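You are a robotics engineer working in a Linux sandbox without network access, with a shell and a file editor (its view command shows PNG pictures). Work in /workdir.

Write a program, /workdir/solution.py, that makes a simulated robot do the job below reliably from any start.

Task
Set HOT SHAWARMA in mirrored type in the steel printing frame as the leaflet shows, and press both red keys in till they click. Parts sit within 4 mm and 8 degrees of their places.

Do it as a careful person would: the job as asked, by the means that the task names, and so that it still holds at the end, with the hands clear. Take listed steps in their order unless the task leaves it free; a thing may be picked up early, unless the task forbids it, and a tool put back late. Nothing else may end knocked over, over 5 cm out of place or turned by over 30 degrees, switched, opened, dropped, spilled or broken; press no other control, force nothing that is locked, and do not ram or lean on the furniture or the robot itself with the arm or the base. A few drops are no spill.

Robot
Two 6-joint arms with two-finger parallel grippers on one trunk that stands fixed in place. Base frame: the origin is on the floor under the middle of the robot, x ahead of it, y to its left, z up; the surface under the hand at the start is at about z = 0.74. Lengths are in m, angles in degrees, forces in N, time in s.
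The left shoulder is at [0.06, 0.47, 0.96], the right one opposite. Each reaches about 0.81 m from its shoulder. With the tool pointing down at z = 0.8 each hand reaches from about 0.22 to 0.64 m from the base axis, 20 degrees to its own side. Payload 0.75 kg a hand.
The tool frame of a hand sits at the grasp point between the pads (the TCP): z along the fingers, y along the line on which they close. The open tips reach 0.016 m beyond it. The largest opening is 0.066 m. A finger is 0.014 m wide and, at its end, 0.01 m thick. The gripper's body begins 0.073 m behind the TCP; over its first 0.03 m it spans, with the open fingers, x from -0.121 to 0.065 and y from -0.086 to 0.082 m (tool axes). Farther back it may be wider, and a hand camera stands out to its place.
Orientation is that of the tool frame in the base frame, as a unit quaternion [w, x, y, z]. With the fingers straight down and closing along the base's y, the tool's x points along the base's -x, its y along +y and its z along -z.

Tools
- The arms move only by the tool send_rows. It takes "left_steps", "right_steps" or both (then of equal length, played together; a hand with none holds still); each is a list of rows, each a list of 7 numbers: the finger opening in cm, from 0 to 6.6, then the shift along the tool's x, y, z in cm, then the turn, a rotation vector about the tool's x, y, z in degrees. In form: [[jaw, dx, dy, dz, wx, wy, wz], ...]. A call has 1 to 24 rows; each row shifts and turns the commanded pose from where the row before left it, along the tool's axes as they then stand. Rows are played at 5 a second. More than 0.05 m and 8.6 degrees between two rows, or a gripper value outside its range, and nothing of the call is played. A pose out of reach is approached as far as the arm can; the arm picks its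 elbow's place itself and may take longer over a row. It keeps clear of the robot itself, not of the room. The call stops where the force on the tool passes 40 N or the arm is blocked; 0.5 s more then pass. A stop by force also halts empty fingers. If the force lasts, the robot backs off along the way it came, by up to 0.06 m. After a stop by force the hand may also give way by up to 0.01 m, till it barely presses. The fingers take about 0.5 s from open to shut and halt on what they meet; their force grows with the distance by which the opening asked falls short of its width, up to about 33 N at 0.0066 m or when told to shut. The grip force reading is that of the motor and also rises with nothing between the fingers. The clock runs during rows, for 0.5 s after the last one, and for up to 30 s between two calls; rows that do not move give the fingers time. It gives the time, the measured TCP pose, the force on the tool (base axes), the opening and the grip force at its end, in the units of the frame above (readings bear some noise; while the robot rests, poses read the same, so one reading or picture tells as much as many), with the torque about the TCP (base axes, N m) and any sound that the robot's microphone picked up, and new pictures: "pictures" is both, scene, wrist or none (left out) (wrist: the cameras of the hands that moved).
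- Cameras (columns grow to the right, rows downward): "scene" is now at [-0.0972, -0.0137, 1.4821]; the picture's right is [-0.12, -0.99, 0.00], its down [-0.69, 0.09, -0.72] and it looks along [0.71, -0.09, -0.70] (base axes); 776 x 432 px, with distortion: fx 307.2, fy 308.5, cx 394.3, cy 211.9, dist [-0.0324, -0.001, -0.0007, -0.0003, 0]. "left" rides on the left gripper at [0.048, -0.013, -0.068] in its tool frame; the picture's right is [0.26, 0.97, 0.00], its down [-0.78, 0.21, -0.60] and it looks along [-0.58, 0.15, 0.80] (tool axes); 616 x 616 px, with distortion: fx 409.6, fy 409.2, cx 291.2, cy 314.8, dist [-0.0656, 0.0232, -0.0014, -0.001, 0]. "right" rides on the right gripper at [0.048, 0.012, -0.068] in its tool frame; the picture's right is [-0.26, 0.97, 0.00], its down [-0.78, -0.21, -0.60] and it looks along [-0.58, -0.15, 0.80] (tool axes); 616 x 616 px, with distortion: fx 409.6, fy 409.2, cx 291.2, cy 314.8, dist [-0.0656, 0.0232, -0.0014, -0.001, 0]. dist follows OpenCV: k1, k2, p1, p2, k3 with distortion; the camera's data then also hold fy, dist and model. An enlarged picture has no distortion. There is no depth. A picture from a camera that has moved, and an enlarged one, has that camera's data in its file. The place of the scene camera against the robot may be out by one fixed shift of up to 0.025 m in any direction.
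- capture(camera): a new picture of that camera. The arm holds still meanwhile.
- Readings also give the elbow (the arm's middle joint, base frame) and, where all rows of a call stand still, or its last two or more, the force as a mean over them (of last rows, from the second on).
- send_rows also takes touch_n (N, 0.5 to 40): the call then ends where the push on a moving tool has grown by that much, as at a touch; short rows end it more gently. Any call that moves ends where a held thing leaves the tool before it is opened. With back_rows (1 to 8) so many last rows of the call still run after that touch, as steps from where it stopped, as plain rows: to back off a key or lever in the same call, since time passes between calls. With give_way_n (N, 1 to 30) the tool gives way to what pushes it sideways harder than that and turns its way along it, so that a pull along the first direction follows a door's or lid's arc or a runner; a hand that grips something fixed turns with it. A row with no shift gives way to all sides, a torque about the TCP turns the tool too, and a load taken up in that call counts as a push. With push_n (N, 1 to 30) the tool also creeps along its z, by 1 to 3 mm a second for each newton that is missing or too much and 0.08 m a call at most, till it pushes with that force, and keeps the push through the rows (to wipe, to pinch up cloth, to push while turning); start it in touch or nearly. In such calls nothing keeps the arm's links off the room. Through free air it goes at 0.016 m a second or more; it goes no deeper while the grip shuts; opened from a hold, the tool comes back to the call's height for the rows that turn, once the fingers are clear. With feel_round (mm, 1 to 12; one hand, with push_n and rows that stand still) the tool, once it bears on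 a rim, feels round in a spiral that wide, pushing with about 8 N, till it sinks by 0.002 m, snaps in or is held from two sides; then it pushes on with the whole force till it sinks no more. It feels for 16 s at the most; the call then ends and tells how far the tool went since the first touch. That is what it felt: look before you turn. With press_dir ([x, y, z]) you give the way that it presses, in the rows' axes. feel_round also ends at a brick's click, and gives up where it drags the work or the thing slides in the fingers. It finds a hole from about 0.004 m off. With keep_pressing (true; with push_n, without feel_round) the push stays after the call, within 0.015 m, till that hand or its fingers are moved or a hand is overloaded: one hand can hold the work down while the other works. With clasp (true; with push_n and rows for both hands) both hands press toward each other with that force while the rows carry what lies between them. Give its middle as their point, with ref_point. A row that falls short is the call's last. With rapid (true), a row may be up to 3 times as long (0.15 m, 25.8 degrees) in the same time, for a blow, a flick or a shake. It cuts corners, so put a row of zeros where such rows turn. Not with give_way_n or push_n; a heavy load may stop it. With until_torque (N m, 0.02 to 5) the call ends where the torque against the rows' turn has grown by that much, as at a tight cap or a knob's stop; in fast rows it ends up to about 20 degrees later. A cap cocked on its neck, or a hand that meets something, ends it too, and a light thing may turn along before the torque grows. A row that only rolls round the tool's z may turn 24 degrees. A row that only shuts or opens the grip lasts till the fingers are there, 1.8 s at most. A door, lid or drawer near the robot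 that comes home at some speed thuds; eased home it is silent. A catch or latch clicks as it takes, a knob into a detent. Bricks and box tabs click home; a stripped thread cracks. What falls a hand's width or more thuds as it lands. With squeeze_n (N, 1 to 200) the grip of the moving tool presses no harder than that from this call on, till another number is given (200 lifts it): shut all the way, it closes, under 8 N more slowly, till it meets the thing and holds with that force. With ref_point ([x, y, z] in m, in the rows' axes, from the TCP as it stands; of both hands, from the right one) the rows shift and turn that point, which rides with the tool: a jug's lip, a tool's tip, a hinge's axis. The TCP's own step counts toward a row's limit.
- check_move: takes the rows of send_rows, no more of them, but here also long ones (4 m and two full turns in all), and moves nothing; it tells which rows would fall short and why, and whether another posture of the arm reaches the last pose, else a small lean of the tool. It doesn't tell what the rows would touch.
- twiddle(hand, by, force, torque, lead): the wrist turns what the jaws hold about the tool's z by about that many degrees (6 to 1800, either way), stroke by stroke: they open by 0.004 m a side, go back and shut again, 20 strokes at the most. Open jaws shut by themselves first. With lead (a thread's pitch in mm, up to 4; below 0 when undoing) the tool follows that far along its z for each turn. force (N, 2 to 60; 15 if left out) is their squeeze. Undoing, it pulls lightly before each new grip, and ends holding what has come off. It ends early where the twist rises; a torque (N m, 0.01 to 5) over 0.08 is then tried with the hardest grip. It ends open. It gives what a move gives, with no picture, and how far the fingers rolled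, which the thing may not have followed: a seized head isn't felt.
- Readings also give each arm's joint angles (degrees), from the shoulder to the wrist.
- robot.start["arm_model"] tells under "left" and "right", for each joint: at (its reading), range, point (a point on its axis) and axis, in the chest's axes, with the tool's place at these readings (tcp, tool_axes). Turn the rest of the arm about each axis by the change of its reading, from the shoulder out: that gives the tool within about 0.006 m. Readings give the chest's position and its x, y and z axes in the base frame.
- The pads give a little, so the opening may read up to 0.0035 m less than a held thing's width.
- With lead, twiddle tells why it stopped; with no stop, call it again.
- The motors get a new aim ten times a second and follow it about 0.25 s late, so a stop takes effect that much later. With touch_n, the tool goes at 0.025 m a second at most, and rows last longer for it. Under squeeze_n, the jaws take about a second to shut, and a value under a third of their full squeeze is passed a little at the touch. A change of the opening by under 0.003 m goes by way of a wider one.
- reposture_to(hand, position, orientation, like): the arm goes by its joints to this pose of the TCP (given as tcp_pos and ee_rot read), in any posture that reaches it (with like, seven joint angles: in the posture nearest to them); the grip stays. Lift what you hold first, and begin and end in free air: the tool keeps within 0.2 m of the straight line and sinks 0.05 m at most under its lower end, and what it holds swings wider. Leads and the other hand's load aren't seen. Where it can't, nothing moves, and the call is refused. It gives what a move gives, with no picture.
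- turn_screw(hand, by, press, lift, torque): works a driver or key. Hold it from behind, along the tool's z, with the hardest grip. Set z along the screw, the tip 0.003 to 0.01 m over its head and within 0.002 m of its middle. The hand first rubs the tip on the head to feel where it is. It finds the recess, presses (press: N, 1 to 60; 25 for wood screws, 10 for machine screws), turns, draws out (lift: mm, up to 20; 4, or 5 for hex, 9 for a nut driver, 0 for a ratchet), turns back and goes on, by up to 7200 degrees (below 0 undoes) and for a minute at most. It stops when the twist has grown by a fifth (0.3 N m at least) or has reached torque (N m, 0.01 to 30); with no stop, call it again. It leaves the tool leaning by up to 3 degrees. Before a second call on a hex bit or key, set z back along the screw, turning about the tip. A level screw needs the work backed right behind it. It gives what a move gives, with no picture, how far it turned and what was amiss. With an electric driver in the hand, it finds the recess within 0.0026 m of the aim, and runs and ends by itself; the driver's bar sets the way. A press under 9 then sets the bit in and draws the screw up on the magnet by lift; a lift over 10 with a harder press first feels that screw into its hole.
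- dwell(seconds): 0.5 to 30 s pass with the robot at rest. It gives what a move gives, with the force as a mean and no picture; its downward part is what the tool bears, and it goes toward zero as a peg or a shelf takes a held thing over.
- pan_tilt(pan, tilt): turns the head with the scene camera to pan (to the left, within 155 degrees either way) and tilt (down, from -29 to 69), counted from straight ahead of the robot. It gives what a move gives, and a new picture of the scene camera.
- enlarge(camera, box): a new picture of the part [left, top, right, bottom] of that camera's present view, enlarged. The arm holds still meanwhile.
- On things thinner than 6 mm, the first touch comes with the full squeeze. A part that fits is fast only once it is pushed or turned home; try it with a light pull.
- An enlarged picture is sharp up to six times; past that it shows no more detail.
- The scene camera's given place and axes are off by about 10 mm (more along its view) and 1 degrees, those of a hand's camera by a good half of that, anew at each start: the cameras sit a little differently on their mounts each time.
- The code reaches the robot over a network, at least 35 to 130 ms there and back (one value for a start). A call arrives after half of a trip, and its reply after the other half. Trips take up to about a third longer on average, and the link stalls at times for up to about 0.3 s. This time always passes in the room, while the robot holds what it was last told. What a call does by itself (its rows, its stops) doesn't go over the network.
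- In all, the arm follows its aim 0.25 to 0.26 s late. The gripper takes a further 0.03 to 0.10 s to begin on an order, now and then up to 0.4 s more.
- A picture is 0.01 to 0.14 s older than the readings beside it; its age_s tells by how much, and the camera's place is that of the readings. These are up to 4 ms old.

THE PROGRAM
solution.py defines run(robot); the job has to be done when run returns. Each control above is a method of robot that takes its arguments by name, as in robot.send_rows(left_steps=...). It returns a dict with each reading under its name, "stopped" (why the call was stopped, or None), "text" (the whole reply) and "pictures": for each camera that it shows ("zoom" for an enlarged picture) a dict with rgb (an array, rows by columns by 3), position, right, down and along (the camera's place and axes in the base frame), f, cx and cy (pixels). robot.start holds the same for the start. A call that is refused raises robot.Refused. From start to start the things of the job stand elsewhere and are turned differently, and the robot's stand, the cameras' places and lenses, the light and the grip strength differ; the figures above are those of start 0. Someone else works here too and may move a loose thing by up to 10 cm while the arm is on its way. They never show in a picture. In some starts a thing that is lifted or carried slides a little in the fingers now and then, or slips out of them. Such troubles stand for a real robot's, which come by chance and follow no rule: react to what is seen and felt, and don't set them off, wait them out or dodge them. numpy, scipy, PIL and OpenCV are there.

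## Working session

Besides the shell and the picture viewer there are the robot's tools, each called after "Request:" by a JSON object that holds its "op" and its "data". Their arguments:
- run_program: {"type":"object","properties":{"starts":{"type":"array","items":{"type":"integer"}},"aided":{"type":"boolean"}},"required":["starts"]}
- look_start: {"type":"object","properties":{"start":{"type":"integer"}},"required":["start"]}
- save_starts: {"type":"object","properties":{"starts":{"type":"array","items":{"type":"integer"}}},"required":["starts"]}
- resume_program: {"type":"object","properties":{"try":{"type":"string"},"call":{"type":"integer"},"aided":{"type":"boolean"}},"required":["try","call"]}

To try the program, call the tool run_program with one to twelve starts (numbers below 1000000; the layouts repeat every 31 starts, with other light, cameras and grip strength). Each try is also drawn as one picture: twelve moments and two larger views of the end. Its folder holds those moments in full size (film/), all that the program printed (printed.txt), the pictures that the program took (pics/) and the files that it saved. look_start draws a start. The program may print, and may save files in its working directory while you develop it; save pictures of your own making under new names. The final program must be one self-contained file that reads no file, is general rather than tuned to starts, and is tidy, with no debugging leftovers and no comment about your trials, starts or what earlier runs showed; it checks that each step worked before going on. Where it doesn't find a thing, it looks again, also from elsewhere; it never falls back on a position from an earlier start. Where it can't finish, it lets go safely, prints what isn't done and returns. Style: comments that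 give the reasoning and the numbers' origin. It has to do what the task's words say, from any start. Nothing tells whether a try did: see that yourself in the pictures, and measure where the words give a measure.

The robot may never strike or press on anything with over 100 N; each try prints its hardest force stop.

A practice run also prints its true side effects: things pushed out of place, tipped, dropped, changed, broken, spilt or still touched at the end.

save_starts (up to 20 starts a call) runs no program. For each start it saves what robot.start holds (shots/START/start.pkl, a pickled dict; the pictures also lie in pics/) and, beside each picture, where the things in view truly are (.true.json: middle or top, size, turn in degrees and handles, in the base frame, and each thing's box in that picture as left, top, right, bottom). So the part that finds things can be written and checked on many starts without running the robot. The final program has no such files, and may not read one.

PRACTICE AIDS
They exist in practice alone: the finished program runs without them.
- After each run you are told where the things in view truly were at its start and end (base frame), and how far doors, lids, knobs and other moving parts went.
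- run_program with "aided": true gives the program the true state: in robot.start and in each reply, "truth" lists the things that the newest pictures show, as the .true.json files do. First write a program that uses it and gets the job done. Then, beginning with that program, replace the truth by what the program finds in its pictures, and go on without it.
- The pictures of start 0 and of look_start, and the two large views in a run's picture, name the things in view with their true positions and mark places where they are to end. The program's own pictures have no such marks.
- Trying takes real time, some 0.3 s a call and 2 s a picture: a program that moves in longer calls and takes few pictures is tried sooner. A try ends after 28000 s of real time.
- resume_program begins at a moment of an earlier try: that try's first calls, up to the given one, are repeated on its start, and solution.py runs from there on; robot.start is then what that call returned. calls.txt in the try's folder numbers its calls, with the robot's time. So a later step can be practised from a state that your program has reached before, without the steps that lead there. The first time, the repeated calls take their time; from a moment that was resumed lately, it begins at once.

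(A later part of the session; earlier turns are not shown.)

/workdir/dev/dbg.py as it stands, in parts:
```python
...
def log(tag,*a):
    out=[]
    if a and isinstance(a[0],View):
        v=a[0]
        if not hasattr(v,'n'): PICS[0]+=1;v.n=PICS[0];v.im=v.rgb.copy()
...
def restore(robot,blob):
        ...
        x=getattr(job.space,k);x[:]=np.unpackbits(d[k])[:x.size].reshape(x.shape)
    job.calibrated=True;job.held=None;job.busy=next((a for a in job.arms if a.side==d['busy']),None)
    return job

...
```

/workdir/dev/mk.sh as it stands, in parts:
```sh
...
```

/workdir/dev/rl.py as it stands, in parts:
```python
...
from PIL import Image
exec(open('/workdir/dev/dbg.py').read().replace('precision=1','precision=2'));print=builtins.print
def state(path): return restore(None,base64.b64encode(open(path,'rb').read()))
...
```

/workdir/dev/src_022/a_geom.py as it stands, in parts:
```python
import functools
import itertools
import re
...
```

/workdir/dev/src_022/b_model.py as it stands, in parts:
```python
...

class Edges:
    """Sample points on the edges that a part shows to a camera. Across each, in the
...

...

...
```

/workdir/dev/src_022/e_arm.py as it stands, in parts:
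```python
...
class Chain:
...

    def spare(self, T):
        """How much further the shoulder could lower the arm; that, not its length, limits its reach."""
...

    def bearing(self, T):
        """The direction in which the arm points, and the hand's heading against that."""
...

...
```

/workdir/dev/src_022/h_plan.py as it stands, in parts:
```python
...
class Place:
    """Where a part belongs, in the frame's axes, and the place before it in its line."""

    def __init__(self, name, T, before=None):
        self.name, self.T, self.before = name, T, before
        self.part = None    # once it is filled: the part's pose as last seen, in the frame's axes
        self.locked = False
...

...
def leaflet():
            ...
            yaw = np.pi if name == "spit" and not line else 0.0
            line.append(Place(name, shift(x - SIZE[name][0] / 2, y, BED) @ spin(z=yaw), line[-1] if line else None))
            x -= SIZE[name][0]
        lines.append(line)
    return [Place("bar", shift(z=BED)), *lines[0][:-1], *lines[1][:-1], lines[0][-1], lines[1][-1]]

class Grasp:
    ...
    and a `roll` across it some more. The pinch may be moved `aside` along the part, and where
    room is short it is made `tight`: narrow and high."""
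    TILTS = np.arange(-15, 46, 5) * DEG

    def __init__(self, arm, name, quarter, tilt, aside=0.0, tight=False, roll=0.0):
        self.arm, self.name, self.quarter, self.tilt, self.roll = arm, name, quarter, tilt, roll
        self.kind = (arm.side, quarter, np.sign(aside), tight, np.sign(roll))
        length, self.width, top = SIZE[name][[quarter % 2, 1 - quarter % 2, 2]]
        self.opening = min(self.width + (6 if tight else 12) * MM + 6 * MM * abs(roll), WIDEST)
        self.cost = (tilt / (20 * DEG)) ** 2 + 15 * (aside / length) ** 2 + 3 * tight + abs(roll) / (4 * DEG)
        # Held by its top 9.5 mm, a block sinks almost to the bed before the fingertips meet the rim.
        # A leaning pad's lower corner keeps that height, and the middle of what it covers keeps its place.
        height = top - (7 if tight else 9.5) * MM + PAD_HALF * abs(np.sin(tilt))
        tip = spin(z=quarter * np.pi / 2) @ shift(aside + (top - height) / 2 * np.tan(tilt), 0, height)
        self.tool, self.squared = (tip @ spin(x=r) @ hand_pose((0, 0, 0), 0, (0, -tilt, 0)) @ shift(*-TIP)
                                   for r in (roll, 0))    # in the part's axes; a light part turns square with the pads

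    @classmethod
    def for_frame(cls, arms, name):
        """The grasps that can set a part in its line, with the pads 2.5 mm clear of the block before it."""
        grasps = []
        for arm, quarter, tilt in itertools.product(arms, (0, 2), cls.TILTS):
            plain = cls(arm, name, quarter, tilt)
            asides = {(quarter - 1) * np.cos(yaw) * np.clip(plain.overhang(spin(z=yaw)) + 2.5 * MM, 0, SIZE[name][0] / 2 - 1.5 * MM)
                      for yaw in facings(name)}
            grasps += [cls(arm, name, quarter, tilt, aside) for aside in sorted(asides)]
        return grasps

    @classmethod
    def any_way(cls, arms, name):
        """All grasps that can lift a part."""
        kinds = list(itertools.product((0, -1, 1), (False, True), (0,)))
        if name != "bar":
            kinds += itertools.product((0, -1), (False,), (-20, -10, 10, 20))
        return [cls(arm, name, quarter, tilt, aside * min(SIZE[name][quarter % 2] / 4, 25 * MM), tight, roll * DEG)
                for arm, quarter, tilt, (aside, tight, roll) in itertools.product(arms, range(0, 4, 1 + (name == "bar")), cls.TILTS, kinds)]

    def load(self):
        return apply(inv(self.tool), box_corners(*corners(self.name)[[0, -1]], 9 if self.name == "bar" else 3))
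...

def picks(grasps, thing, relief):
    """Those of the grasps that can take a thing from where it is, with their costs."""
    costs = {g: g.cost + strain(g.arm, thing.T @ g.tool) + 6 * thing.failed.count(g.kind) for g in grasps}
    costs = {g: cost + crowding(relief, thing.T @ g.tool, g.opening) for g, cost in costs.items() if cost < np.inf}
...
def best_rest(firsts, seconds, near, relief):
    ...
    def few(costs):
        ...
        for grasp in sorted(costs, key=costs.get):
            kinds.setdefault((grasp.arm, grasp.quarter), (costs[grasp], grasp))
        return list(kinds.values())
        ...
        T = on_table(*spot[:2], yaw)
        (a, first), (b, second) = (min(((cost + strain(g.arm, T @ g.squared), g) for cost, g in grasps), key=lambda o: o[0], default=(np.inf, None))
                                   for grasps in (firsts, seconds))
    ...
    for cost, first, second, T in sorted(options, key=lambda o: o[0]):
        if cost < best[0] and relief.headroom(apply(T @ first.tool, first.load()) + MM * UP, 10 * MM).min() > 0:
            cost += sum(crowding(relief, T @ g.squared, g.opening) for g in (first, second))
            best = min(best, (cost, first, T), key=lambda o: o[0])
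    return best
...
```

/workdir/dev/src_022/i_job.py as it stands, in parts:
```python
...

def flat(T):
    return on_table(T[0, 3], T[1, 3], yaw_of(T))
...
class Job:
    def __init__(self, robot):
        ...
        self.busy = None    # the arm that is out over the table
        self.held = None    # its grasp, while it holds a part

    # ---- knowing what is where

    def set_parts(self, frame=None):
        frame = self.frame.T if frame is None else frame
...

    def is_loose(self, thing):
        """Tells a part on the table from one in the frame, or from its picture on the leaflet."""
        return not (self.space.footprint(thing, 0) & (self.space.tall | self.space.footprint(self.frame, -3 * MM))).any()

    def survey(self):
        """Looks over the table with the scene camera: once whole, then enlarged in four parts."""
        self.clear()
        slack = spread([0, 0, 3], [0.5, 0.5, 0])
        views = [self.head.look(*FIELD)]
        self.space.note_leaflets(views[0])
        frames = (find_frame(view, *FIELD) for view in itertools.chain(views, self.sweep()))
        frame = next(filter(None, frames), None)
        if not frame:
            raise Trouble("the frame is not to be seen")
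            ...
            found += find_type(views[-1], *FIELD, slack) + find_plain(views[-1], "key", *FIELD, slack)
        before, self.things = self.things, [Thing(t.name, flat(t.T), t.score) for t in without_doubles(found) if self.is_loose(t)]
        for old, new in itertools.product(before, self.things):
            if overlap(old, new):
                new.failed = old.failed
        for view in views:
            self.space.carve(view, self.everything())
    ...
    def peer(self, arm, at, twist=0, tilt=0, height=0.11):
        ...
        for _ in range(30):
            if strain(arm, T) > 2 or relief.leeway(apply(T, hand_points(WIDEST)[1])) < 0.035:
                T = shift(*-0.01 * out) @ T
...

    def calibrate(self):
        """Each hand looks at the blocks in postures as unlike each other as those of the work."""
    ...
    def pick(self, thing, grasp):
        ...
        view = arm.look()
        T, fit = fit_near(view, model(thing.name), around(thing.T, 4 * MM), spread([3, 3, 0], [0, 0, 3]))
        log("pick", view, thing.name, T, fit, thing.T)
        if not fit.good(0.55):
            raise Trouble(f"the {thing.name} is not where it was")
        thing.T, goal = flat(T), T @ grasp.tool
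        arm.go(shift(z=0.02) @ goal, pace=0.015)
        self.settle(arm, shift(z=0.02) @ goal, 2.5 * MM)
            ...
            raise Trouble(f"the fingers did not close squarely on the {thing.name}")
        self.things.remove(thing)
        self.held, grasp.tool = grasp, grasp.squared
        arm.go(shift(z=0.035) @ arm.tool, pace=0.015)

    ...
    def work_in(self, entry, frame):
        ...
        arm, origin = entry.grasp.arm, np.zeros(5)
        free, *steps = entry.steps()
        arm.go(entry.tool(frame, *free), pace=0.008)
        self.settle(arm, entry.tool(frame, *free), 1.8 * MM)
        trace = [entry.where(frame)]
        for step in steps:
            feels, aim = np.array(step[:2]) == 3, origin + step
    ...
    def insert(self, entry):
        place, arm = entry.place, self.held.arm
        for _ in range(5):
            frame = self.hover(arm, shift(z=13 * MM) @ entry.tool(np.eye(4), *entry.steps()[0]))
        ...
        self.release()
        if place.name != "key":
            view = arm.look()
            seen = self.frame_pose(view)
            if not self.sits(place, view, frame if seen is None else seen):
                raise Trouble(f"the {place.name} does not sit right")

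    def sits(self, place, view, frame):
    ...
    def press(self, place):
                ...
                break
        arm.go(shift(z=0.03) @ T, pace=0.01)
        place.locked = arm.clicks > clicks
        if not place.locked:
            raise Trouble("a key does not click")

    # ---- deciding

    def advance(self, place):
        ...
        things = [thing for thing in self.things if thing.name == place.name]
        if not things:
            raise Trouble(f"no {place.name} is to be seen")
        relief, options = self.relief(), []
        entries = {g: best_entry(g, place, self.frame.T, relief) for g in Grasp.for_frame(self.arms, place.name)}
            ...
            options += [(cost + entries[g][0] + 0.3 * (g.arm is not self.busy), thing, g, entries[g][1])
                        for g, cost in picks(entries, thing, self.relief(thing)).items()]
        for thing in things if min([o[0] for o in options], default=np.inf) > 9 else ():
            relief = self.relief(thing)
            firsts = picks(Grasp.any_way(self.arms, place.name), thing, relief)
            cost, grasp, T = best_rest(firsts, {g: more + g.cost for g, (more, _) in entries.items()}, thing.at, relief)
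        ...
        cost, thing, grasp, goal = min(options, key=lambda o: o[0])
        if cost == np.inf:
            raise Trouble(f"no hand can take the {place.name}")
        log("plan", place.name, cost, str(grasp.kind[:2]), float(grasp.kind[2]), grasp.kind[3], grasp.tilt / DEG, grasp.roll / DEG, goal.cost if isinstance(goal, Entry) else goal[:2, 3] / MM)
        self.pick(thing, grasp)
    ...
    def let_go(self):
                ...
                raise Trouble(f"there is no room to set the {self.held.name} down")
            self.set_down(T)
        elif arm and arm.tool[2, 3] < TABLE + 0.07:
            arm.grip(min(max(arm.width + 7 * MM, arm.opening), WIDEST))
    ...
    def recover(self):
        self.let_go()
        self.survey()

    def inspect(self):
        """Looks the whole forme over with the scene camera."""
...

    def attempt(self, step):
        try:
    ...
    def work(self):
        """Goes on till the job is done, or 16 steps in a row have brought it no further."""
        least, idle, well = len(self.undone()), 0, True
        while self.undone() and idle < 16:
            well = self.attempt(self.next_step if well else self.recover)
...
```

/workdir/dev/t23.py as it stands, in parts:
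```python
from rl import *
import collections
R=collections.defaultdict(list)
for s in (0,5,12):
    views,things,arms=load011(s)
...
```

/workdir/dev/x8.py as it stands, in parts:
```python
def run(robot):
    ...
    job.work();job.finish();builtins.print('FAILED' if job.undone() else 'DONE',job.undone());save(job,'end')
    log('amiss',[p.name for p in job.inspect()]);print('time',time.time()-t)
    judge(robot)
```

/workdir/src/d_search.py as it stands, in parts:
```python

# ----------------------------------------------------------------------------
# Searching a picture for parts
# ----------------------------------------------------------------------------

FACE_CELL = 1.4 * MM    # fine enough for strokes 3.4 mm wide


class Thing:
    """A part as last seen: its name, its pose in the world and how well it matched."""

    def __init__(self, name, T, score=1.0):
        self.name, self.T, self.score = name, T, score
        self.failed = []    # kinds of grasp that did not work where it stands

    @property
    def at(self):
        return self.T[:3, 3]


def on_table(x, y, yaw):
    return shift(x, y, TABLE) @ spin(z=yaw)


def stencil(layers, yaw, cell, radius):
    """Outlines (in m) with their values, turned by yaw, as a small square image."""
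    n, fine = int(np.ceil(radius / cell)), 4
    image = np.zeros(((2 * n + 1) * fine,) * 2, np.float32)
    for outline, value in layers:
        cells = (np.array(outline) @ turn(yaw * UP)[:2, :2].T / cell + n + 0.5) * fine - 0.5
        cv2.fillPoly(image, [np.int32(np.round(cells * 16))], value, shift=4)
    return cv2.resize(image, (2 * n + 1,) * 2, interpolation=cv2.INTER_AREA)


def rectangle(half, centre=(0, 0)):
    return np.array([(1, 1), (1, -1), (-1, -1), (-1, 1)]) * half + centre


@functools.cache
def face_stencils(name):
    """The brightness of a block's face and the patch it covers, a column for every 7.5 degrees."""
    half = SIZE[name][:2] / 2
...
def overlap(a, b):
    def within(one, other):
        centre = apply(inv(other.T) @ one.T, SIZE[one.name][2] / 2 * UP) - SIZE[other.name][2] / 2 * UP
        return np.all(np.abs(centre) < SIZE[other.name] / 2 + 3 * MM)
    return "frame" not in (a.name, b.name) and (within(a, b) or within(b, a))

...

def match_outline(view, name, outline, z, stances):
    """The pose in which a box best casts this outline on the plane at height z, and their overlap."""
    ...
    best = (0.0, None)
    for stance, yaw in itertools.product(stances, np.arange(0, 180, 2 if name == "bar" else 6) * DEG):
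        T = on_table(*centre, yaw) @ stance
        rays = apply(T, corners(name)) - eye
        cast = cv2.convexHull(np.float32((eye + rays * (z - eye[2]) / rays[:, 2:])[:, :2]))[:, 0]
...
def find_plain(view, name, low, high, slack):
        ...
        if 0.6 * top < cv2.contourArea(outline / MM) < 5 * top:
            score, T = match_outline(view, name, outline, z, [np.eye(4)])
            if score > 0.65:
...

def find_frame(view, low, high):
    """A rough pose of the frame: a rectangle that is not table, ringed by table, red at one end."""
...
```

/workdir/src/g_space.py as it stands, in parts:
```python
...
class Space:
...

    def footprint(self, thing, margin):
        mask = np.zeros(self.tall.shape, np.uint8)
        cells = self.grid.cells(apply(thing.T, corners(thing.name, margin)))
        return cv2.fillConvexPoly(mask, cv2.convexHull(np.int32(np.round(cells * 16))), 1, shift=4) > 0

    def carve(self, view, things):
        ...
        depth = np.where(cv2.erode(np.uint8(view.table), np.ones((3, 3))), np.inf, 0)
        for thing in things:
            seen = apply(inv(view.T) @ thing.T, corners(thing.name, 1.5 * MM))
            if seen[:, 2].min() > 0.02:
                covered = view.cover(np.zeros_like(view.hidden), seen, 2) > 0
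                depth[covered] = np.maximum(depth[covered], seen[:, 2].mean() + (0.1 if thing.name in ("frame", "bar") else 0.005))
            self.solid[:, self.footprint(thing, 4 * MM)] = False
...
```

```bash
cd /workdir; cat > /tmp/e.py <<'EOF'
import sys;sys.path.insert(0,'dev')
from sub import *
cut('e_arm.py','    def spare(self, T):','    def bearing','''    def margins(self, T):
        """How much further the shoulder could lower the arm (that, not its length, limits its reach),
        and how much steeper than the forearm the hand points; in line with it the wrist would spin."""
        wrist, (upper, fore) = self.to_wrist(T), self.lengths
        stretch = np.linalg.norm(wrist)
        cosine = (upper ** 2 + stretch ** 2 - fore ** 2) / (2 * upper * stretch)
        if cosine > 0.99:
            return -np.inf, np.inf
        slope = np.arcsin(wrist[2] / stretch) + np.arccos(cosine)
        out = np.array([wrist[0], wrist[1], 0]) / np.hypot(*wrist[:2])
        forearm = (wrist - upper * (np.cos(slope) * out + np.sin(slope) * UP)) / fore
        return slope - self.lowest, np.arcsin(forearm[2] * (out @ T[:3, 2]) - (out @ forearm) * T[2, 2])

''')
sub('d_search.py',
('''        self.failed = []    # kinds of grasp that did not work where it stands
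''',''),
('''def on_table(''','''def on_table('''),
('''def match_outline(view, name, outline, z, stances):''','''def match_outline(view, name, outline, z):'''),
('''    for stance, yaw in itertools.product(stances, np.arange(0, 180, 2 if name == "bar" else 6) * DEG):
        T = on_table(*centre, yaw) @ stance
''','''    for yaw in np.arange(0, 180, 2 if name == "bar" else 6) * DEG:
        T = on_table(*centre, yaw)
'''),
('match_outline(view, name, outline, z, [np.eye(4)])','match_outline(view, name, outline, z)'),
('''        return self.T[:3, 3]

''','''        return self.T[:3, 3]

    @property
    def middle(self):
        return apply(self.T, SIZE[self.name][2] / 2 * UP)

'''),
('''        centre = apply(inv(other.T) @ one.T, SIZE[one.name][2] / 2 * UP) - SIZE[other.name][2] / 2 * UP
        return np.all(np.abs(centre) < SIZE[other.name] / 2 + 3 * MM)
''','''        return np.all(np.abs((one.middle - other.middle) @ other.T[:3, :3]) < SIZE[other.name] / 2 + 3 * MM)
'''),
('''def find_frame(''','''def find_parts(view, slack):
    """Everything that stands upright on the table in this picture, and is wholly in it."""
    return find_type(view, *FIELD, slack) + find_plain(view, "key", *FIELD, slack) + find_plain(view, "bar", *FIELD, slack)


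def find_frame('''),
)
sub('g_space.py',
('''        for thing in things:
            where = space.footprint(thing, 0)
            self.top[where] = np.maximum(self.top[where], apply(thing.T, corners(thing.name))[:, 2].max())
''','''        for thing in things:
            for low, high, _ in boxes(thing.name):
                points = apply(thing.T, box_corners(low, high))
                where = space.beneath(points)
                self.top[where] = np.maximum(self.top[where], points[:, 2].max())
'''),
('''    def footprint(self, thing, margin):
        mask = np.zeros(self.tall.shape, np.uint8)
        cells = self.grid.cells(apply(thing.T, corners(thing.name, margin)))
        return cv2.fillConvexPoly(mask, cv2.convexHull(np.int32(np.round(cells * 16))), 1, shift=4) > 0
''','''    def beneath(self, points):
        hull = cv2.convexHull(np.int32(np.round(self.grid.cells(points) * 16)))
        return cv2.fillConvexPoly(np.zeros(self.tall.shape, np.uint8), hull, 1, shift=4) > 0

    def footprint(self, thing, margin):
        return self.beneath(apply(thing.T, corners(thing.name, margin)))
'''))
sub('b_model.py',
('''class Edges:''','''BARE, GREY, WOOD, RED, YELLOW = range(5)    # colours: of the table, of steel and ink, and of the parts


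def boxes(name):
    """A part as boxes: lowest corner, highest corner and colour."""
    if name != "frame":
        return [(*corners(name)[[0, -1]], {"key": RED, "bar": YELLOW}.get(name, WOOD))]
    (x, y), (u, v), (a, b) = FRAME_HALF, BED_HALF, MARK_HALF
    steel = [((-x, -y, 0), (x, y, BED)), ((-x, -y, 0), (x, -v, RIM)), ((-x, v, 0), (x, y, RIM)),
             ((-x, -y, 0), (-u, y, RIM)), ((u, -y, 0), (x, y, RIM))]
    marks = [((MARK_X - a, line - b, RIM), (MARK_X + a, line + b, RIM + 0.2 * MM), RED) for line in (-LINE_Y, LINE_Y)]
    return [(*box, GREY) for box in steel] + marks


class Edges:'''))
open('/workdir/src/g_stray.py','w').write('''

# ----------------------------------------------------------------------------
# Parts that have fallen. They may lie any way up or lean on something, so each is
# found as the pose that best explains the colours that the known things do not.
# ----------------------------------------------------------------------------

STANCES = [spin(x=k * np.pi / 2) for k in range(4)] + [spin(y=k * np.pi / 2) for k in (-1, 1)]


@functools.cache
def ink(name):
    """The letter in cells of 0.5 mm, with its middle at cell (60, 60)."""
    layers = [(np.array(outline) * MM, float(k == 0)) for k, outline in enumerate(TYPE[name][1:])]
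    return stencil(layers, 0, 0.5 * MM, 29.9 * MM) > 0.5


class Clue:
    """The colours that a picture shows along the rays to a patch of the table, and those that it should show."""

    def __init__(self, view, grid, things, clutter):
        points = grid.points(TABLE + 15 * MM).reshape(-1, 3)
        self.grid, self.eye, self.rays = grid, view.T[:3, 3], np.float32(points - view.T[:3, 3])
        pixels = view.pixels(points)
        columns, rows = np.int32(np.clip(pixels + 0.5, 0, view.size - 1)).T
        self.seen = np.select([view.wood, view.red, view.yellow, view.table], [WOOD, RED, YELLOW, BARE], GREY)[rows, columns]
        self.valid = view.inside(pixels) & (view.hidden[rows, columns] == 0)
        for z in LEVELS:
            self.valid &= clutter.headroom(self.eye + self.rays * (z - self.eye[2]) / self.rays[:, 2:], 2.5 * MM) > 0
        self.depth, self.known = (TABLE - self.eye[2]) / self.rays[:, 2], np.full(len(points), BARE)
        for thing in things:
            for box in boxes(thing.name):
                (depth,), (colour,) = self.cast(thing.name, box, thing.T[None])
                self.known, self.depth = np.where(depth < self.depth, colour, self.known), np.minimum(depth, self.depth)

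    def cast(self, name, box, poses):
        """For a box in each of these poses: how far along each ray it is met, and the colour there."""
        low, high, colour = box
        rotations = np.float32(poses[:, :3, :3].transpose(2, 0, 1))
        start = (rotations * np.float32(self.eye - poses[:, :3, 3])).sum(-1, keepdims=True)
        along = rotations @ self.rays.T + np.float32(1e-9)
        a, b = ((np.float32(corner)[:, None, None] - start) / along for corner in (low, high))
        entries = np.minimum(a, b)
        depth = entries.max(0)
        depth[depth >= np.maximum(a, b).min(0)] = np.inf
        colours = np.full(depth.shape, colour, np.int8)
        if name in TYPE:
            face = np.nonzero((entries[2] == depth) & (along[2] < 0))
            x, y = (np.int32((start[k, face[0], 0] + along[k][face] * depth[face]) / (0.5 * MM) + 60.5) for k in (0, 1))
            colours[face] = np.where(ink(name)[y, x], GREY, WOOD)
        return depth, colours

    def tally(self, name, poses):
        """For each pose: the rays that would show the part, those that do, and those that the known things explain."""
        depth, colours = self.cast(name, boxes(name)[0], poses)
        shown = self.valid & (depth < self.depth)
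        return np.array([shown.sum(1), (shown & (colours == self.seen)).sum(1), (shown & (self.known == self.seen)).sum(1)])

    def spots(self, name):
        """Up to three places where the part's colour shows without a reason."""
        colour = boxes(name)[0][2]
        odd = np.float32(self.valid & (self.seen == colour) & (self.known != colour)).reshape(len(self.grid.ys), -1)
        odd = cv2.GaussianBlur(odd, (0, 0), (0.03 if name == "bar" else 0.007) / self.grid.cell)
        peaks = np.argwhere((odd > (0.08 if name == "bar" else 0.2)) & (odd == cv2.dilate(odd, np.ones((15, 15)))))
        return [np.array([self.grid.xs[j], self.grid.ys[i], TABLE]) for i, j in sorted(peaks, key=lambda p: -odd[tuple(p)])[:3]]


def locate(name, spot, clues, relief):
    """The pose of a part near a spot: guesses of every stance climb in random steps, and the worst drop out."""
    random, centre = np.random.default_rng(0), shift(z=SIZE[name][2] / 2)
    core = box_corners(*corners(name, -2 * MM)[[0, -1]], 3) * (1, 1, 0.9) + 2 * MM * UP

    def tally(middles):
        return sum(clue.tally(name, middles @ inv(centre)) for clue in clues)

    def merit(middles):
        _, explained, known = tally(middles)
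        room = relief.headroom((middles @ inv(centre) @ np.c_[core, np.ones(len(core))].T)[:, :3].transpose(0, 2, 1), 0)
        # A part neither sinks into things nor floats over them.
        return explained - known - 10 * (np.maximum(-room, 0).mean(1) + np.maximum(room.min(1) - 4 * MM, 0) / 3) / MM

    guesses = [shift(*spot) @ spin(z=yaw) @ stance for stance in STANCES for yaw in np.arange(0, 360, 30) * DEG]
    guesses = np.array([shift(z=-relief.headroom(apply(T @ inv(centre), core), 0).min()) @ T for T in guesses])
    merits = merit(guesses)
    for keep, size in ((72, 6), (72, 4), (36, 3), (24, 2), (12, 1.5), (6, 1), (3, 0.5)):
        best = np.argsort(-merits)[:keep]
        guesses, merits = guesses[best], merits[best]
        for _ in range(1000 // keep):
            steps = random.normal(size=(keep, 6)) * (random.random((keep, 6)) < 0.5) * size * np.repeat([MM, 2.5 * DEG], 3)
            tries = guesses.copy()
            tries[:, :3, 3] += steps[:, :3] * (1 + 2 * (name == "bar"))
            tries[:, :3, :3] = Rotation.from_rotvec(steps[:, 3:]).as_matrix() @ guesses[:, :3, :3]
            new = merit(tries)
            guesses[new > merits], merits = tries[new > merits], np.maximum(new, merits)
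    middle = guesses[merits.argmax()]
    shown, explained, known = tally(middle[None])[:, 0]
    log("locate", name, middle[:3, 3] / MM, middle[:3, 2] * 10, shown, explained, known)
    if explained > 0.75 * shown and explained - known > 0.2 * shown > 50:
        # Keys and the bar look the same upside down.
        return Thing(name, middle @ spin(x=np.pi * (name not in TYPE and middle[2, 2] < 0)) @ inv(centre))
''')
EOF
python3 /tmp/e.py; grep -n "FIELD" src/*.py | head -30; grep -n "spare(\|\.failed\|\.before\|find_parts" src/*.py
```

```text
src/d_search.py:165:    return find_type(view, *FIELD, slack) + find_plain(view, "key", *FIELD, slack) + find_plain(view, "bar", *FIELD, slack)
src/g_space.py:7:FIELD = np.array([(0.19, -0.46), (0.74, 0.40)])    # the part of the table that the hands can work on
src/g_space.py:31:        self.grid = Grid(FIELD[0] - 0.15, FIELD[1] + 0.15, 2.5 * MM)
src/i_job.py:50:        views = [self.head.look(*FIELD)]
src/i_job.py:52:        frames = (find_frame(view, *FIELD) for view in itertools.chain(views, self.sweep()))
src/i_job.py:59:        found = find_plain(views[0], "bar", *FIELD, slack)
src/i_job.py:60:        (x0, y0), (x1, y1) = FIELD
src/i_job.py:63:            found += find_type(views[-1], *FIELD, slack) + find_plain(views[-1], "key", *FIELD, slack)
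src/d_search.py:163:def find_parts(view, slack):
src/h_plan.py:12:        self.name, self.T, self.before = name, T, before
src/h_plan.py:15:        self.failed = []    # what has been tried on it in vain
src/h_plan.py:115:        return self.grasp.overhang(self.facing) if self.place.before else -1.0
src/h_plan.py:124:        x, z = -4 - (max(self.place.before.gap() / MM, 0) if self.place.before else 0), self.last_height()
src/h_plan.py:145:    spare = arm.chain.spare(T) / DEG
src/h_plan.py:165:    costs = {g: g.cost + strain(g.arm, thing.T @ g.tool) + 6 * thing.failed.count(g.kind) for g in grasps}
src/i_job.py:67:                new.failed = old.failed
src/i_job.py:148:        thing.failed.append(grasp.kind)
src/i_job.py:300:            cost = (tilt / 10) ** 2 + 0.3 * (arm is not self.busy) + 0.5 * (quarter % 2) + 3 * place.failed.count((arm, quarter))
src/i_job.py:303:        place.failed.append((arm, quarter))
```

```bash
cd /workdir/dev; cat > t41.py <<'EOF'
from rl import *
B=[]
for R in sorted(glob.glob('/workdir/runs/02[12]_*/cal.st')):
    job=state(R);run=R.split('/')[-2]
    for tag,name,T,T0,sh,VT,given,hid,n in fits(run):
        if tag in('pick','held'):
            c=[(np.linalg.norm(a.camera(type('V',(),dict(q=a.chain.inverse(given@inv(a.seat)))))-VT),i) for i,a in enumerate(job.arms)]
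            a=job.arms[min(c)[1]];tool=VT@inv(a.mount());m=a.chain.margins(tool);q=a.chain.inverse(tool)/DEG
            B.append((m[1]/DEG,m[0]/DEG,np.linalg.norm(lean_of(tool))/DEG,q[3],q[4],run,tag,name,n))
B.sort();print(len(B))
for b in B[:14]: print(*['%.0f'%x for x in b[:5]],*b[5:])
EOF
python3 t41.py
```

```text
472
-7 38 45 35 -9 021_start14 held A 52
3 36 40 -67 9 021_start10 held M 45
16 58 19 2 16 022_start44 held spit 7
19 38 29 36 23 021_start11 held H 28
22 37 27 -14 23 022_start43 held A 40
22 13 45 -42 31 021_start14 pick A 51
23 43 23 5 23 021_start11 held H 13
24 38 27 25 26 022_start38 held spit 20
25 42 23 21 27 021_start10 held key 53
25 21 36 18 27 021_start5 held spit 20
25 34 30 -38 33 021_start15 held key 61
29 30 32 39 39 022_start43 held A 52
29 50 15 -15 30 022_start35 held spit 8
30 39 27 38 39 021_start14 held H 26
```

```bash
cd /workdir; cat > /tmp/e.py <<'EOF'
import sys;sys.path.insert(0,'dev')
from sub import *
sub('g_space.py',('''FIELD = np.array([(0.19, -0.46), (0.74, 0.40)])    # the part of the table that the hands can work on
''',''))
sub('d_search.py',('''FACE_CELL =''','''FIELD = np.array([(0.19, -0.46), (0.74, 0.40)])    # the part of the table that the hands can work on
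FACE_CELL ='''))
sub('h_plan.py',
('''"""Where a part belongs, in the frame's axes, and the place before it in its line."""

    def __init__(self, name, T, before=None):
        self.name, self.T, self.before = name, T, before
''','''"""Where a part belongs, in the frame's axes, and the places of its line."""

    def __init__(self, name, T, line):
        self.name, self.T, self.line = name, T, line
        self.before = line[-1] if line else None
'''),
('''spin(z=yaw), line[-1] if line else None))''','''spin(z=yaw), line))'''),
('''Place("bar", shift(z=BED))''','''Place("bar", shift(z=BED), [])'''),
('''    room is short it is made `tight`: narrow and high."""''','''    room is short it is made `tight`: narrow, and one or two steps higher. A part that has
    fallen over is taken by what is its top in that `stance`."""'''),
('''aside=0.0, tight=False, roll=0.0):''','''aside=0.0, tight=0, roll=0.0, stance=STANCES[0]):'''),
('''        length, self.width, top = SIZE[name][[quarter % 2, 1 - quarter % 2, 2]]
        self.opening = min(self.width + (6 if tight else 12) * MM + 6 * MM * abs(roll), WIDEST)
''','''        axes = stance @ spin(z=quarter * np.pi / 2)
        length, width, top = SIZE[name] @ np.abs(axes[:3, :3])
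        self.width = width + (name in TYPE) * abs(axes[2, 1]) * (FACE - SHOULDER)
        self.opening = min(self.width + (6 if tight else 12) * MM + 6 * MM * abs(roll), WIDEST)
        self.lie = np.eye(4)    # the part's pose, from a spot on the table, when it is let go there
'''),
('''top - (7 if tight else 9.5) * MM + PAD''','''top - (9.5 - 2.5 * tight) * MM + PAD'''),
('''        tip = spin(z=quarter * np.pi / 2) @ shift(aside + (top - height) / 2 * np.tan(tilt), 0, height)
''','''        tip = shift(z=SIZE[name][2] / 2) @ axes @ shift(aside + (top - height) / 2 * np.tan(tilt), 0, height - top / 2)
'''),
('''itertools.product((0, -1, 1), (False, True), (0,)))''','''itertools.product((0, -1, 1), (0, 1), (0,)))'''),
('''itertools.product((0, -1), (False,), (-20''','''itertools.product((0, -1), (0,), (-20'''),
('''    def load(self):''','''    @classmethod
    def righting(cls, arms, thing):
        """Grasps for a part that lies anyhow. Camera and bracket let the hand lean from -30 to 45 degrees
        over the table; swung from the one to the other, it tips the part so far that it falls onto its next side."""
        name, grasps = thing.name, []
        stance = max(STANCES, key=lambda stance: (thing.T @ stance)[2, 2])
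        leans = [(tilt, tilt) for tilt in range(-30, 46, 15)] + [(45, -30), (-30, 45)]
        for arm, quarter, (tilt, lean), aside, tight in itertools.product(arms, range(4), leans, (0, -1, 1), range(3)):
            grasp = cls(arm, name, quarter, tilt * DEG, aside * (30 if name == "bar" else 4) * MM, tight, stance=stance)
            lie = hand_pose((0, 0, 0), 0, (0, -lean * DEG, 0)) @ inv(grasp.tool)
            points = apply(lie, corners(name))
            grasp.lie = shift(*-points.mean(0)[:2], -points[:, 2].min()) @ lie
            grasp.cost += 25 * (1 - round(lie[2, 2] if name in TYPE else abs(lie[2, 2])))
            if grasp.width < WIDEST - 6 * MM:
                grasps.append(grasp)
        return grasps

    def load(self):'''),
('''    spare = arm.chain.spare(T) / DEG
    twist = abs(arm.chain.bearing(T)[1]) / DEG if 2 < spare < 75 else np.inf
    return np.inf if twist > 160 else (max(16 - spare, 0) / 6) ** 2 + (max(twist - 135, 0) / 20) ** 2
''','''    spare, bend = np.divide(arm.chain.margins(T), DEG)
    if not 2 < spare < 75 or bend < -10 or T[2, 2] > -np.cos(52 * DEG):
        return np.inf
    twist = abs(arm.chain.bearing(T)[1]) / DEG
    return np.inf if twist > 160 else (max(16 - spare, 0) / 6) ** 2 + (max(15 - bend, 0) / 8) ** 2 + (max(twist - 135, 0) / 20) ** 2
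'''),
('''def picks(grasps, thing, relief):
    """Those of the grasps that can take a thing from where it is, with their costs."""
''','''def picks(grasps, thing, relief, tried):
    """Those of the grasps that can take a thing from where it is, with their costs. What has been `tried` there in vain costs more."""
    failed = [kind for at, kind in tried if np.linalg.norm(at - thing.middle) < 15 * MM]
'''),
('thing.failed.count','failed.count'),
('''kinds.setdefault((grasp.arm, grasp.quarter), ''','''kinds.setdefault((grasp.arm, grasp.quarter, round(grasp.lie[2, 2])), '''),
('''strain(g.arm, T @ g.squared), g)''','''strain(g.arm, T @ g.lie @ g.squared), g)'''),
('''relief.headroom(apply(T @ first.tool, first.load()) + MM * UP, 10 * MM).min() > 0:
            cost += sum(crowding(relief, T @ g.squared, g.opening) for g in (first, second))
            best = min(best, (cost, first, T), key=lambda o: o[0])''','''relief.headroom(apply(T @ first.lie @ first.tool, first.load()) + MM * UP, 10 * MM).min() > 0:
            cost += sum(crowding(relief, T @ g.lie @ g.squared, g.opening) for g in (first, second))
            best = min(best, (cost, first, T @ first.lie), key=lambda o: o[0])'''),
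('''x, z = -4 - (max(''','''x, z = -7 - (max('''),
)
sub('i_job.py',
('import' if 0 else '''        self.held = None    # its grasp, while it holds a part
''','''        self.held = None    # its grasp, while it holds a part
        self.checked = True    # nothing has happened to the forme since it was last seen to be right
        self.tried = []    # where picks have failed, and with which kind of grasp
        self.doubted = []    # things that may not be as the scene camera shows them
'''),
('''    def is_loose(self, thing):
        """Tells a part on the table from one in the frame, or from its picture on the leaflet."""
        return not (self.space.footprint(thing, 0) & (self.space.tall | self.space.footprint(self.frame, -3 * MM))).any()
''','''    def is_loose(self, thing):
        """Tells a part that stands on the table from one that has fallen or is in the frame, or from its picture on the leaflet."""
        return (thing.T[2, 2] > np.cos(12 * DEG) and
                not (self.space.footprint(thing, 0) & (self.space.tall | self.space.footprint(self.frame, -3 * MM))).any())

    def missing(self):
        """The parts that are still needed and are not known to stand on the table."""
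        needed = collections.Counter(place.name for place in self.places if place.part is None)
        return list(needed - collections.Counter(thing.name for thing in self.things))

    def nearest_arm(self, at):
        return min(self.arms, key=lambda arm: np.linalg.norm(at - arm.chain.shoulder))
'''),
('''        before, self.things = self.things, [Thing(t.name, flat(t.T), t.score) for t in without_doubles(found) if self.is_loose(t)]
        for old, new in itertools.product(before, self.things):
            if overlap(old, new):
                new.failed = old.failed
''','''        self.things = [Thing(t.name, flat(t.T)) for t in without_doubles(found)
                       if self.is_loose(t) and not any(t.name == other.name and overlap(t, other) for other in self.doubted)]
'''),
('''            if strain(arm, T) > 2 or relief''','''            if arm.chain.margins(T)[0] < 7.5 * DEG or relief'''),
('''    def calibrate(self):''','''    def seek(self, name):
        """A part that the survey does not show: its colour is looked for, first by the scene camera and
        then from the hands, and a spot where it shows is looked at from all round."""
        clutter, known, relief = Relief(self.space, []), self.everything(), self.relief()
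        self.clear()
        for view in itertools.chain([self.head.look(*FIELD)], self.sweep()):
            for spot in Clue(view, Grid(*FIELD, 3 * MM), known, clutter).spots(name):
                half = np.linalg.norm(SIZE[name]) / 2 + (60 if name == "bar" else 22) * MM
                grid = Grid(spot - half, spot + half, half / (40 if name == "bar" else 24))
                self.clear()
                views = [self.head.look(spot[:2] - half - 0.02, spot[:2] + half + 0.02)]
                views += [self.peer(self.nearest_arm(spot), spot, twist) for twist in (-110, 0, 110)]
                thing = locate(name, spot, [Clue(view, grid, known, clutter) for view in views], relief)
                log("stray", views, thing)
                if thing:
                    return thing
            # What stands among clutter is known only by its face or outline.
            for thing in find_parts(view, spread([0, 0, 3], [0.5, 0.5, 0])) if view.owner is not self.head else ():
                if thing.name == name and self.is_loose(thing) and not any(overlap(thing, other) for other in known):
                    return thing
        raise Trouble(f"no {name} is to be seen")

    def calibrate(self):'''),
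('''        thing.failed.append(grasp.kind)
''','''        self.tried.append((thing.middle, grasp.kind))
'''),
('''        T, fit = fit_near(view, model(thing.name), around(thing.T, 4 * MM), spread([3, 3, 0], [0, 0, 3]))
        log("pick", view, thing.name, T, fit, thing.T)
        if not fit.good(0.55):
            raise Trouble(f"the {thing.name} is not where it was")
        thing.T, goal = flat(T), T @ grasp.tool
''','''        loose = self.is_loose(thing)
        doubt = spread([3, 3, 0], [0, 0, 3]) if loose else spread(1.5, 3)
        T, fit = fit_near(view, model(thing.name), around(thing.T, 4 * MM) if loose else [thing.T], doubt)
        log("pick", view, thing.name, T, fit, thing.T)
        if loose and not fit.good(0.55):
            self.doubted.append(thing)
            raise Trouble(f"the {thing.name} is not where it was")
        # Wedged among others, a stray part shows few edges, but it has just been looked at from all round.
        goal = (T if fit.good(0.4) else thing.T) @ grasp.tool
'''),
('''        self.things.remove(thing)
''','''        self.things.remove(thing)
        self.tried.pop()
'''),
('''        free, *steps = entry.steps()
        arm.go(entry.tool(frame, *free), pace=0.008)
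''','''        free, *steps = entry.steps()
        # Lined up first: landing on the edge of the block before, the part would pull that over.
        self.settle(arm, shift(z=13 * MM) @ entry.tool(frame, *free), 2.5 * MM)
        arm.go(entry.tool(frame, *free), pace=0.008)
'''),
('''        place, arm = entry.place, self.held.arm
        for _ in range(5):''','''        place, arm, clicks = entry.place, self.held.arm, self.held.arm.clicks
        for _ in range(5):'''),
('''        if place.name != "key":
            view = arm.look()
            seen = self.frame_pose(view)
            if not self.sits(place, view, frame if seen is None else seen):
                raise Trouble(f"the {place.name} does not sit right")
''','''        if place.name == "key":
            place.locked = arm.clicks > clicks
        else:
            view = arm.look()
            seen = self.frame_pose(view)
            # A block that does not close up tells of one before it that has fallen over.
            self.checked = self.sits(place, view, frame if seen is None else seen) and abs(place.gap()) < 3 * MM
        # The whole forme is looked over before each key goes in, and before they are pressed.
        self.checked &= all(place.part is None for place in self.places[-3:])
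'''),
('''        place.locked = arm.clicks > clicks
        if not place.locked:
''','''        place.locked = arm.clicks > clicks
        if not place.locked:
            if high > 5 * MM:    # it has not gone down into its slot, and has to be set again
                place.part = None
'''),
('''        arm.go(shift(z=0.03) @ T, pace=0.01)
''','''        high = arm.miss(T)[2]
        arm.go(shift(z=0.03) @ T, pace=0.01)
'''),
('''        if not things:
            raise Trouble(f"no {place.name} is to be seen")
''',''),
('picks(entries, thing, self.relief(thing))','picks(entries, thing, self.relief(thing), self.tried)'),
('place.name), thing, relief)','place.name), thing, relief, self.tried)'),
('''        if cost == np.inf:
            raise Trouble(f"no hand can take the {place.name}")
''','''        if cost > 60:
            return self.nudge(thing)
'''),
('''            self.set_down(T)
        elif arm''','''            self.doubted.append(Thing(self.held.name, T))
            self.set_down(T)
        elif arm'''),
('''        self.let_go()
        self.survey()
''','''        self.checked = False
        self.let_go()
        self.survey()
'''),
('''    # ---- deciding
''','''    def nudge(self, thing):
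        """Drags a part that no grasp can take 25 mm towards free room, with the closed fingertips on its top."""
        relief, arm = self.relief(thing), self.nearest_arm(thing.middle)
        core = apply(thing.T, box_corners(*corners(thing.name, -2 * MM)[[0, -1]], 5) + 2 * MM * UP)
        top = np.r_[thing.middle[:2], apply(thing.T, corners(thing.name))[:, 2].max()]
        options = []
        for way, twist, tilt in itertools.product(range(8), range(-90, 91, 45), (0, 15, 30, 45)):
            move = (self.frame.T @ spin(z=way * np.pi / 4))[:3, 0] * 25 * MM
            out = np.r_[top[:2] - arm.chain.shoulder[:2], 0] / np.linalg.norm(top[:2] - arm.chain.shoulder[:2])
            T = hand_pose(top + PAD_HALF * np.sin(tilt * DEG) * UP, np.arctan2(out[1], out[0]) + twist * DEG,
                          np.cross(out, UP) * tilt * DEG) @ shift(*-TIP)
            cost = sum(50 * np.mean(relief.headroom(core + move * share, 0) < 0) for share in (0.3, 0.6, 1, 1.4))
            cost += 40 * np.linalg.norm(top + move - MIDDLE) + tilt / 15 + 3 * sum(kind == way for _, kind in self.tried)
            options.append((cost + sum(strain(arm, P) + crowding(relief, P, 1 * MM) for P in (T, shift(*move) @ T)), way, T, move))
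        cost, way, T, move = min(options, key=lambda o: o[0])
        if cost == np.inf:
            raise Trouble(f"no hand can get at the {thing.name}")
        log("nudge", thing.name, cost, move / MM)
        # It is a new place to try grasps at.
        self.tried = [(at, kind) for at, kind in self.tried if np.linalg.norm(at - thing.middle) > 15 * MM] + [(np.zeros(3), way)]
        arm.opening = 0
        self.travel(arm, shift(z=0.025) @ T)
        self.settle(arm, shift(z=8 * MM) @ T, 1.5 * MM)
        arm.go(shift(z=-3 * MM) @ T, shift(*move - 3 * MM * UP) @ T, pace=0.004, touching=True)
        arm.go(shift(z=0.03) @ arm.tool, pace=0.01)
        self.recover()

    # ---- deciding

    def fetch(self, name):
        """Finds a missing part, and takes it one step towards standing upright on the table."""
        thing = self.seek(name)
        self.things.append(thing)
        if self.is_loose(thing):
            thing.T = flat(thing.T)
            return
        relief = self.relief(thing)
        firsts = picks(Grasp.righting(self.arms, thing), thing, relief, self.tried)
        cost, grasp, T = best_rest(firsts, dict.fromkeys(firsts, 0), MIDDLE, relief)
        log("fetch", name, cost, grasp and (grasp.kind, grasp.tilt / DEG, T[:3, 3] / MM, T[:3, 2]))
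        if cost > 70:
            return self.nudge(thing)
        self.pick(thing, grasp)
        self.set_down(T)
        self.recover()
'''),
('''def flat(T):''','''MIDDLE = np.array([0.41, 0.0, TABLE])    # where both hands work best


def flat(T):'''),
)
cut('i_job.py','    def inspect(self):','    def attempt','''    def amiss(self):
        """Looks the forme over with the scene camera, and from a hand at each part that seems wrong there."""
        def wrong(places, view):
            frame = self.frame_pose(view)
            return [place for place in places if not self.sits(place, view, self.frame.T if frame is None else frame)]

        self.clear()
        filled = [place for place in self.places if place.part is not None and place.name != "key"]
        for place in wrong(filled[1:] or filled, self.head.look(self.frame.at[:2] - 0.11, self.frame.at[:2] + 0.11)):
            at = (self.frame.T @ place.T)[:3, 3]
            yield from wrong([place], self.peer(self.nearest_arm(at), at, height=0.09))

    def inspect(self):
        """A line with a fault in it is taken out from its end, a part at a time; a locked one is left alone."""
        for place in self.amiss():
            if not any(other.locked for other in place.line):
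                last = [place, *(other for other in place.line if other.part is not None)][-1]
                log("vacate", place.name, last.name)
                last.part = None
                return self.fetch(last.name)
        self.checked = True

    def undone(self):
        return ([f"setting the {place.name}" for place in self.places if place.part is None]
                + ["pressing a key" for place in self.places if place.name == "key" and not place.locked])

    def next_step(self):
        empty = [place for place in self.places if place.part is None]
        if not self.calibrated:
            self.calibrate()
        elif self.missing():
            self.fetch(self.missing()[0])
        elif not self.checked:
            self.inspect()
        elif empty:
            self.advance(empty[0])
        else:
            self.press(next(place for place in self.places if place.name == "key" and not place.locked))

''')
sub('i_job.py',('16 steps in a row','40 steps in a row'),('idle < 16','idle < 40'))
sub('a_geom.py',('import functools\n','import collections\nimport functools\n'))
EOF
python3 /tmp/e.py
python3 - <<'EOF'
s=open('/workdir/dev/dbg.py').read()
s=s.replace("job.calibrated=True;","job.calibrated=job.checked=True;job.tried=[];job.doubted=[];")
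s=s.replace("""    out=[]
    if a and isinstance(a[0],View):""","""    out=[]
    if tag=='stray':
        PICS[0]+=1;ims=[]
        for v in a[0]:
            im=v.rgb.copy()
            if a[1]: _draw(im,v,a[1].name,inv(v.T)@a[1].T,(0,255,255))
            ims.append(cv2.copyMakeBorder(im,0,776-im.shape[0],0,776-im.shape[1],0)[:616])
        cv2.imwrite('s%03d.jpg'%PICS[0],np.hstack([ims[0]]+[i[:,:616] for i in ims[1:]])[...,::-1],[1,92]);print('stray #%d'%PICS[0],bool(a[1]));return
    if a and isinstance(a[0],View):""")
open('/workdir/dev/dbg.py','w').write(s)
EOF
sed -i 's/job.inspect()/job.amiss()/' dev/x8.py; sed -n '/^def best_rest/,/^def route/p' src/h_plan.py
```

```text
def best_rest(firsts, seconds, near, relief):
    """Where on the bare table one of the first grasps can leave a part for one of the second.
    Both are given with their costs; the answer is the cost, the first grasp and the part's pose."""
    def few(costs):
        kinds = {}
        for grasp in sorted(costs, key=costs.get):
            kinds.setdefault((grasp.arm, grasp.quarter, round(grasp.lie[2, 2])), (costs[grasp], grasp))
        return list(kinds.values())

    firsts, seconds = few(firsts), few(seconds)
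    spots = Grid((0.25, -0.33), (0.56, 0.3), 0.02).points(TABLE + MM).reshape(-1, 3)
    spots = spots[relief.headroom(spots, 22 * MM) > 0]
    options = []
    for spot, yaw in itertools.product(spots[::len(spots) // 70 + 1], np.arange(0, 360, 30) * DEG):
        T = on_table(*spot[:2], yaw)
        (a, first), (b, second) = (min(((cost + strain(g.arm, T @ g.lie @ g.squared), g) for cost, g in grasps), key=lambda o: o[0], default=(np.inf, None))
                                   for grasps in (firsts, seconds))
        options.append((a + b + 6 * np.linalg.norm(spot - near), first, second, T))
    best = (np.inf, None, None)
    for cost, first, second, T in sorted(options, key=lambda o: o[0]):
        if cost < best[0] and relief.headroom(apply(T @ first.lie @ first.tool, first.load()) + MM * UP, 10 * MM).min() > 0:
            cost += sum(crowding(relief, T @ g.lie @ g.squared, g.opening) for g in (first, second))
            best = min(best, (cost, first, T @ first.lie), key=lambda o: o[0])
    return best


def route(arm, goal, relief, load):
```

```bash
cd /workdir; cat > /tmp/e.py <<'EOF'
import sys;sys.path.insert(0,'dev')
from sub import *
cut('h_plan.py','    firsts, seconds = few(firsts)','    best = (np.inf, None, None)','''    def rate(grasps, T):
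        return [(cost + strain(g.arm, T @ g.lie @ g.squared), g) for cost, g in grasps]

    firsts, seconds = few(firsts), few(seconds)
    spots = Grid((0.25, -0.33), (0.56, 0.3), 0.02).points(TABLE + MM).reshape(-1, 3)
    spots = spots[relief.headroom(spots, 22 * MM) > 0]
    options = []
    for spot, yaw in itertools.product(spots[::len(spots) // 70 + 1], np.arange(0, 360, 30) * DEG):
        T = on_table(*spot[:2], yaw)
        then, second = min(rate(seconds, T), key=lambda o: o[0], default=(np.inf, None))
        options += [(cost + then + 6 * np.linalg.norm(spot - near), first, second, T) for cost, first in rate(firsts, T)]
''')
sub('i_job.py',
('''        return (thing.T[2, 2] > np.cos(12 * DEG) and
                not (self.space.footprint(thing, 0) & (self.space.tall | self.space.footprint(self.frame, -3 * MM))).any())
''','''        barred = self.space.tall | self.space.footprint(self.frame, -3 * MM)
        return thing.T[2, 2] > np.cos(12 * DEG) and thing.at[2] < TABLE + 7 * MM and not barred[self.space.footprint(thing, 0)].any()
'''),
('''        self.things = [Thing(t.name, flat(t.T)) for t in without_doubles(found)
                       if self.is_loose(t) and not''','''        found = [Thing(thing.name, flat(thing.T)) for thing in without_doubles(found)]
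        self.things = [t for t in found if self.is_loose(t) and not'''),
('''tilt / 15 + 3 * sum(kind == way for _, kind in self.tried)
            options.append((cost + sum(strain(arm, P) + crowding(relief, P, 1 * MM) for P in (T, shift(*move) @ T)), way, T, move))
        cost, way, T, move =''','''tilt / 15 + whims[way]
            options.append((cost + sum(strain(arm, P) + crowding(relief, P, 1 * MM) for P in (T, shift(*move) @ T)), T, move))
        cost, T, move ='''),
('''        options = []
        for way, twist''','''        options, whims = [], np.random.default_rng().random(8) * 3    # so that a second try differs from the first
        for way, twist'''),
('''        # It is a new place to try grasps at.
        self.tried = [(at, kind) for at, kind in self.tried if np.linalg.norm(at - thing.middle) > 15 * MM] + [(np.zeros(3), way)]
''','''        self.tried = []
'''))
EOF
python3 /tmp/e.py
cat > dev/drop.py <<'EOF'

def dropping(job,seed,which):
    """lets the part go at a random moment of its first carry"""
    rng=np.random.default_rng(seed);send=Arm.send;S=dict(done=set(),wait=None)
    def s(arm,rows,**o):
        k=sum(p.part is not None for p in job.places)
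        if job.held and k in which and k not in S['done'] and sys._getframe(1).f_code.co_name=='follow':
            if S['wait'] is None: S['wait']=rng.integers(0,3)
            if S['wait']==0:
                S['done'].add(k);S['wait']=None;rows=np.array(rows);i=rng.integers(len(rows)//2,len(rows))
                rows=rows[:i+3];rows[i:,0]=min(6.6,job.held.width*100+1.2);send(arm,rows,**o);send(arm,[[0]*7])
                arm.lead=arm.lead*0;arm.lead=twist_lead(arm,rows)
                print('DROP',job.held.name,arm.tool[:3,3]/MM);raise Trouble('the held thing left the tool')
            S['wait']-=1
        return send(arm,rows,**o)
    Arm.send=s
import sys
EOF
python3 - <<'EOF'
s=open('/workdir/dev/drop.py').read()
# keep the commanded pose known: play all rows, then go back is not needed
s=s.replace("rows=rows[:i+3];rows[i:,0]","before=arm.aim(arm.q,arm.lead);rows=rows[:i+3];rows[i:,0]")
s=s.replace("arm.lead=arm.lead*0;arm.lead=twist_lead(arm,rows)","""for r in rows: before=before@from_twist(np.r_[r[1:4]/100,r[4:]*DEG])
                q=arm.chain.inverse(before,arm.q);arm.lead=q-arm.q+arm.DROOP*arm.chain.forward(arm.q)[2]""")
open('/workdir/dev/drop.py','w').write(s)
EOF
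cat > dev/x11.py <<'EOF'
def run(robot):
    robot=calls(robot);job=restore(robot,BLOB);t=time.time()
    for a in job.arms: a.note(robot.dwell(seconds=0.5))
    job.survey();dropping(job,1,range(6))
    u=job.undone;job.undone=lambda:u()[:-13] 
    job.work();job.finish();builtins.print('FAILED' if job.undone() else 'DONE',job.undone());save(job,'end')
    print('time',time.time()-t)
EOF
cat dev/drop.py dev/x11.py > /tmp/x.py; dev/mk.sh /tmp/x.py runs/022_start33/cal.st
```

```text
(no output)
```

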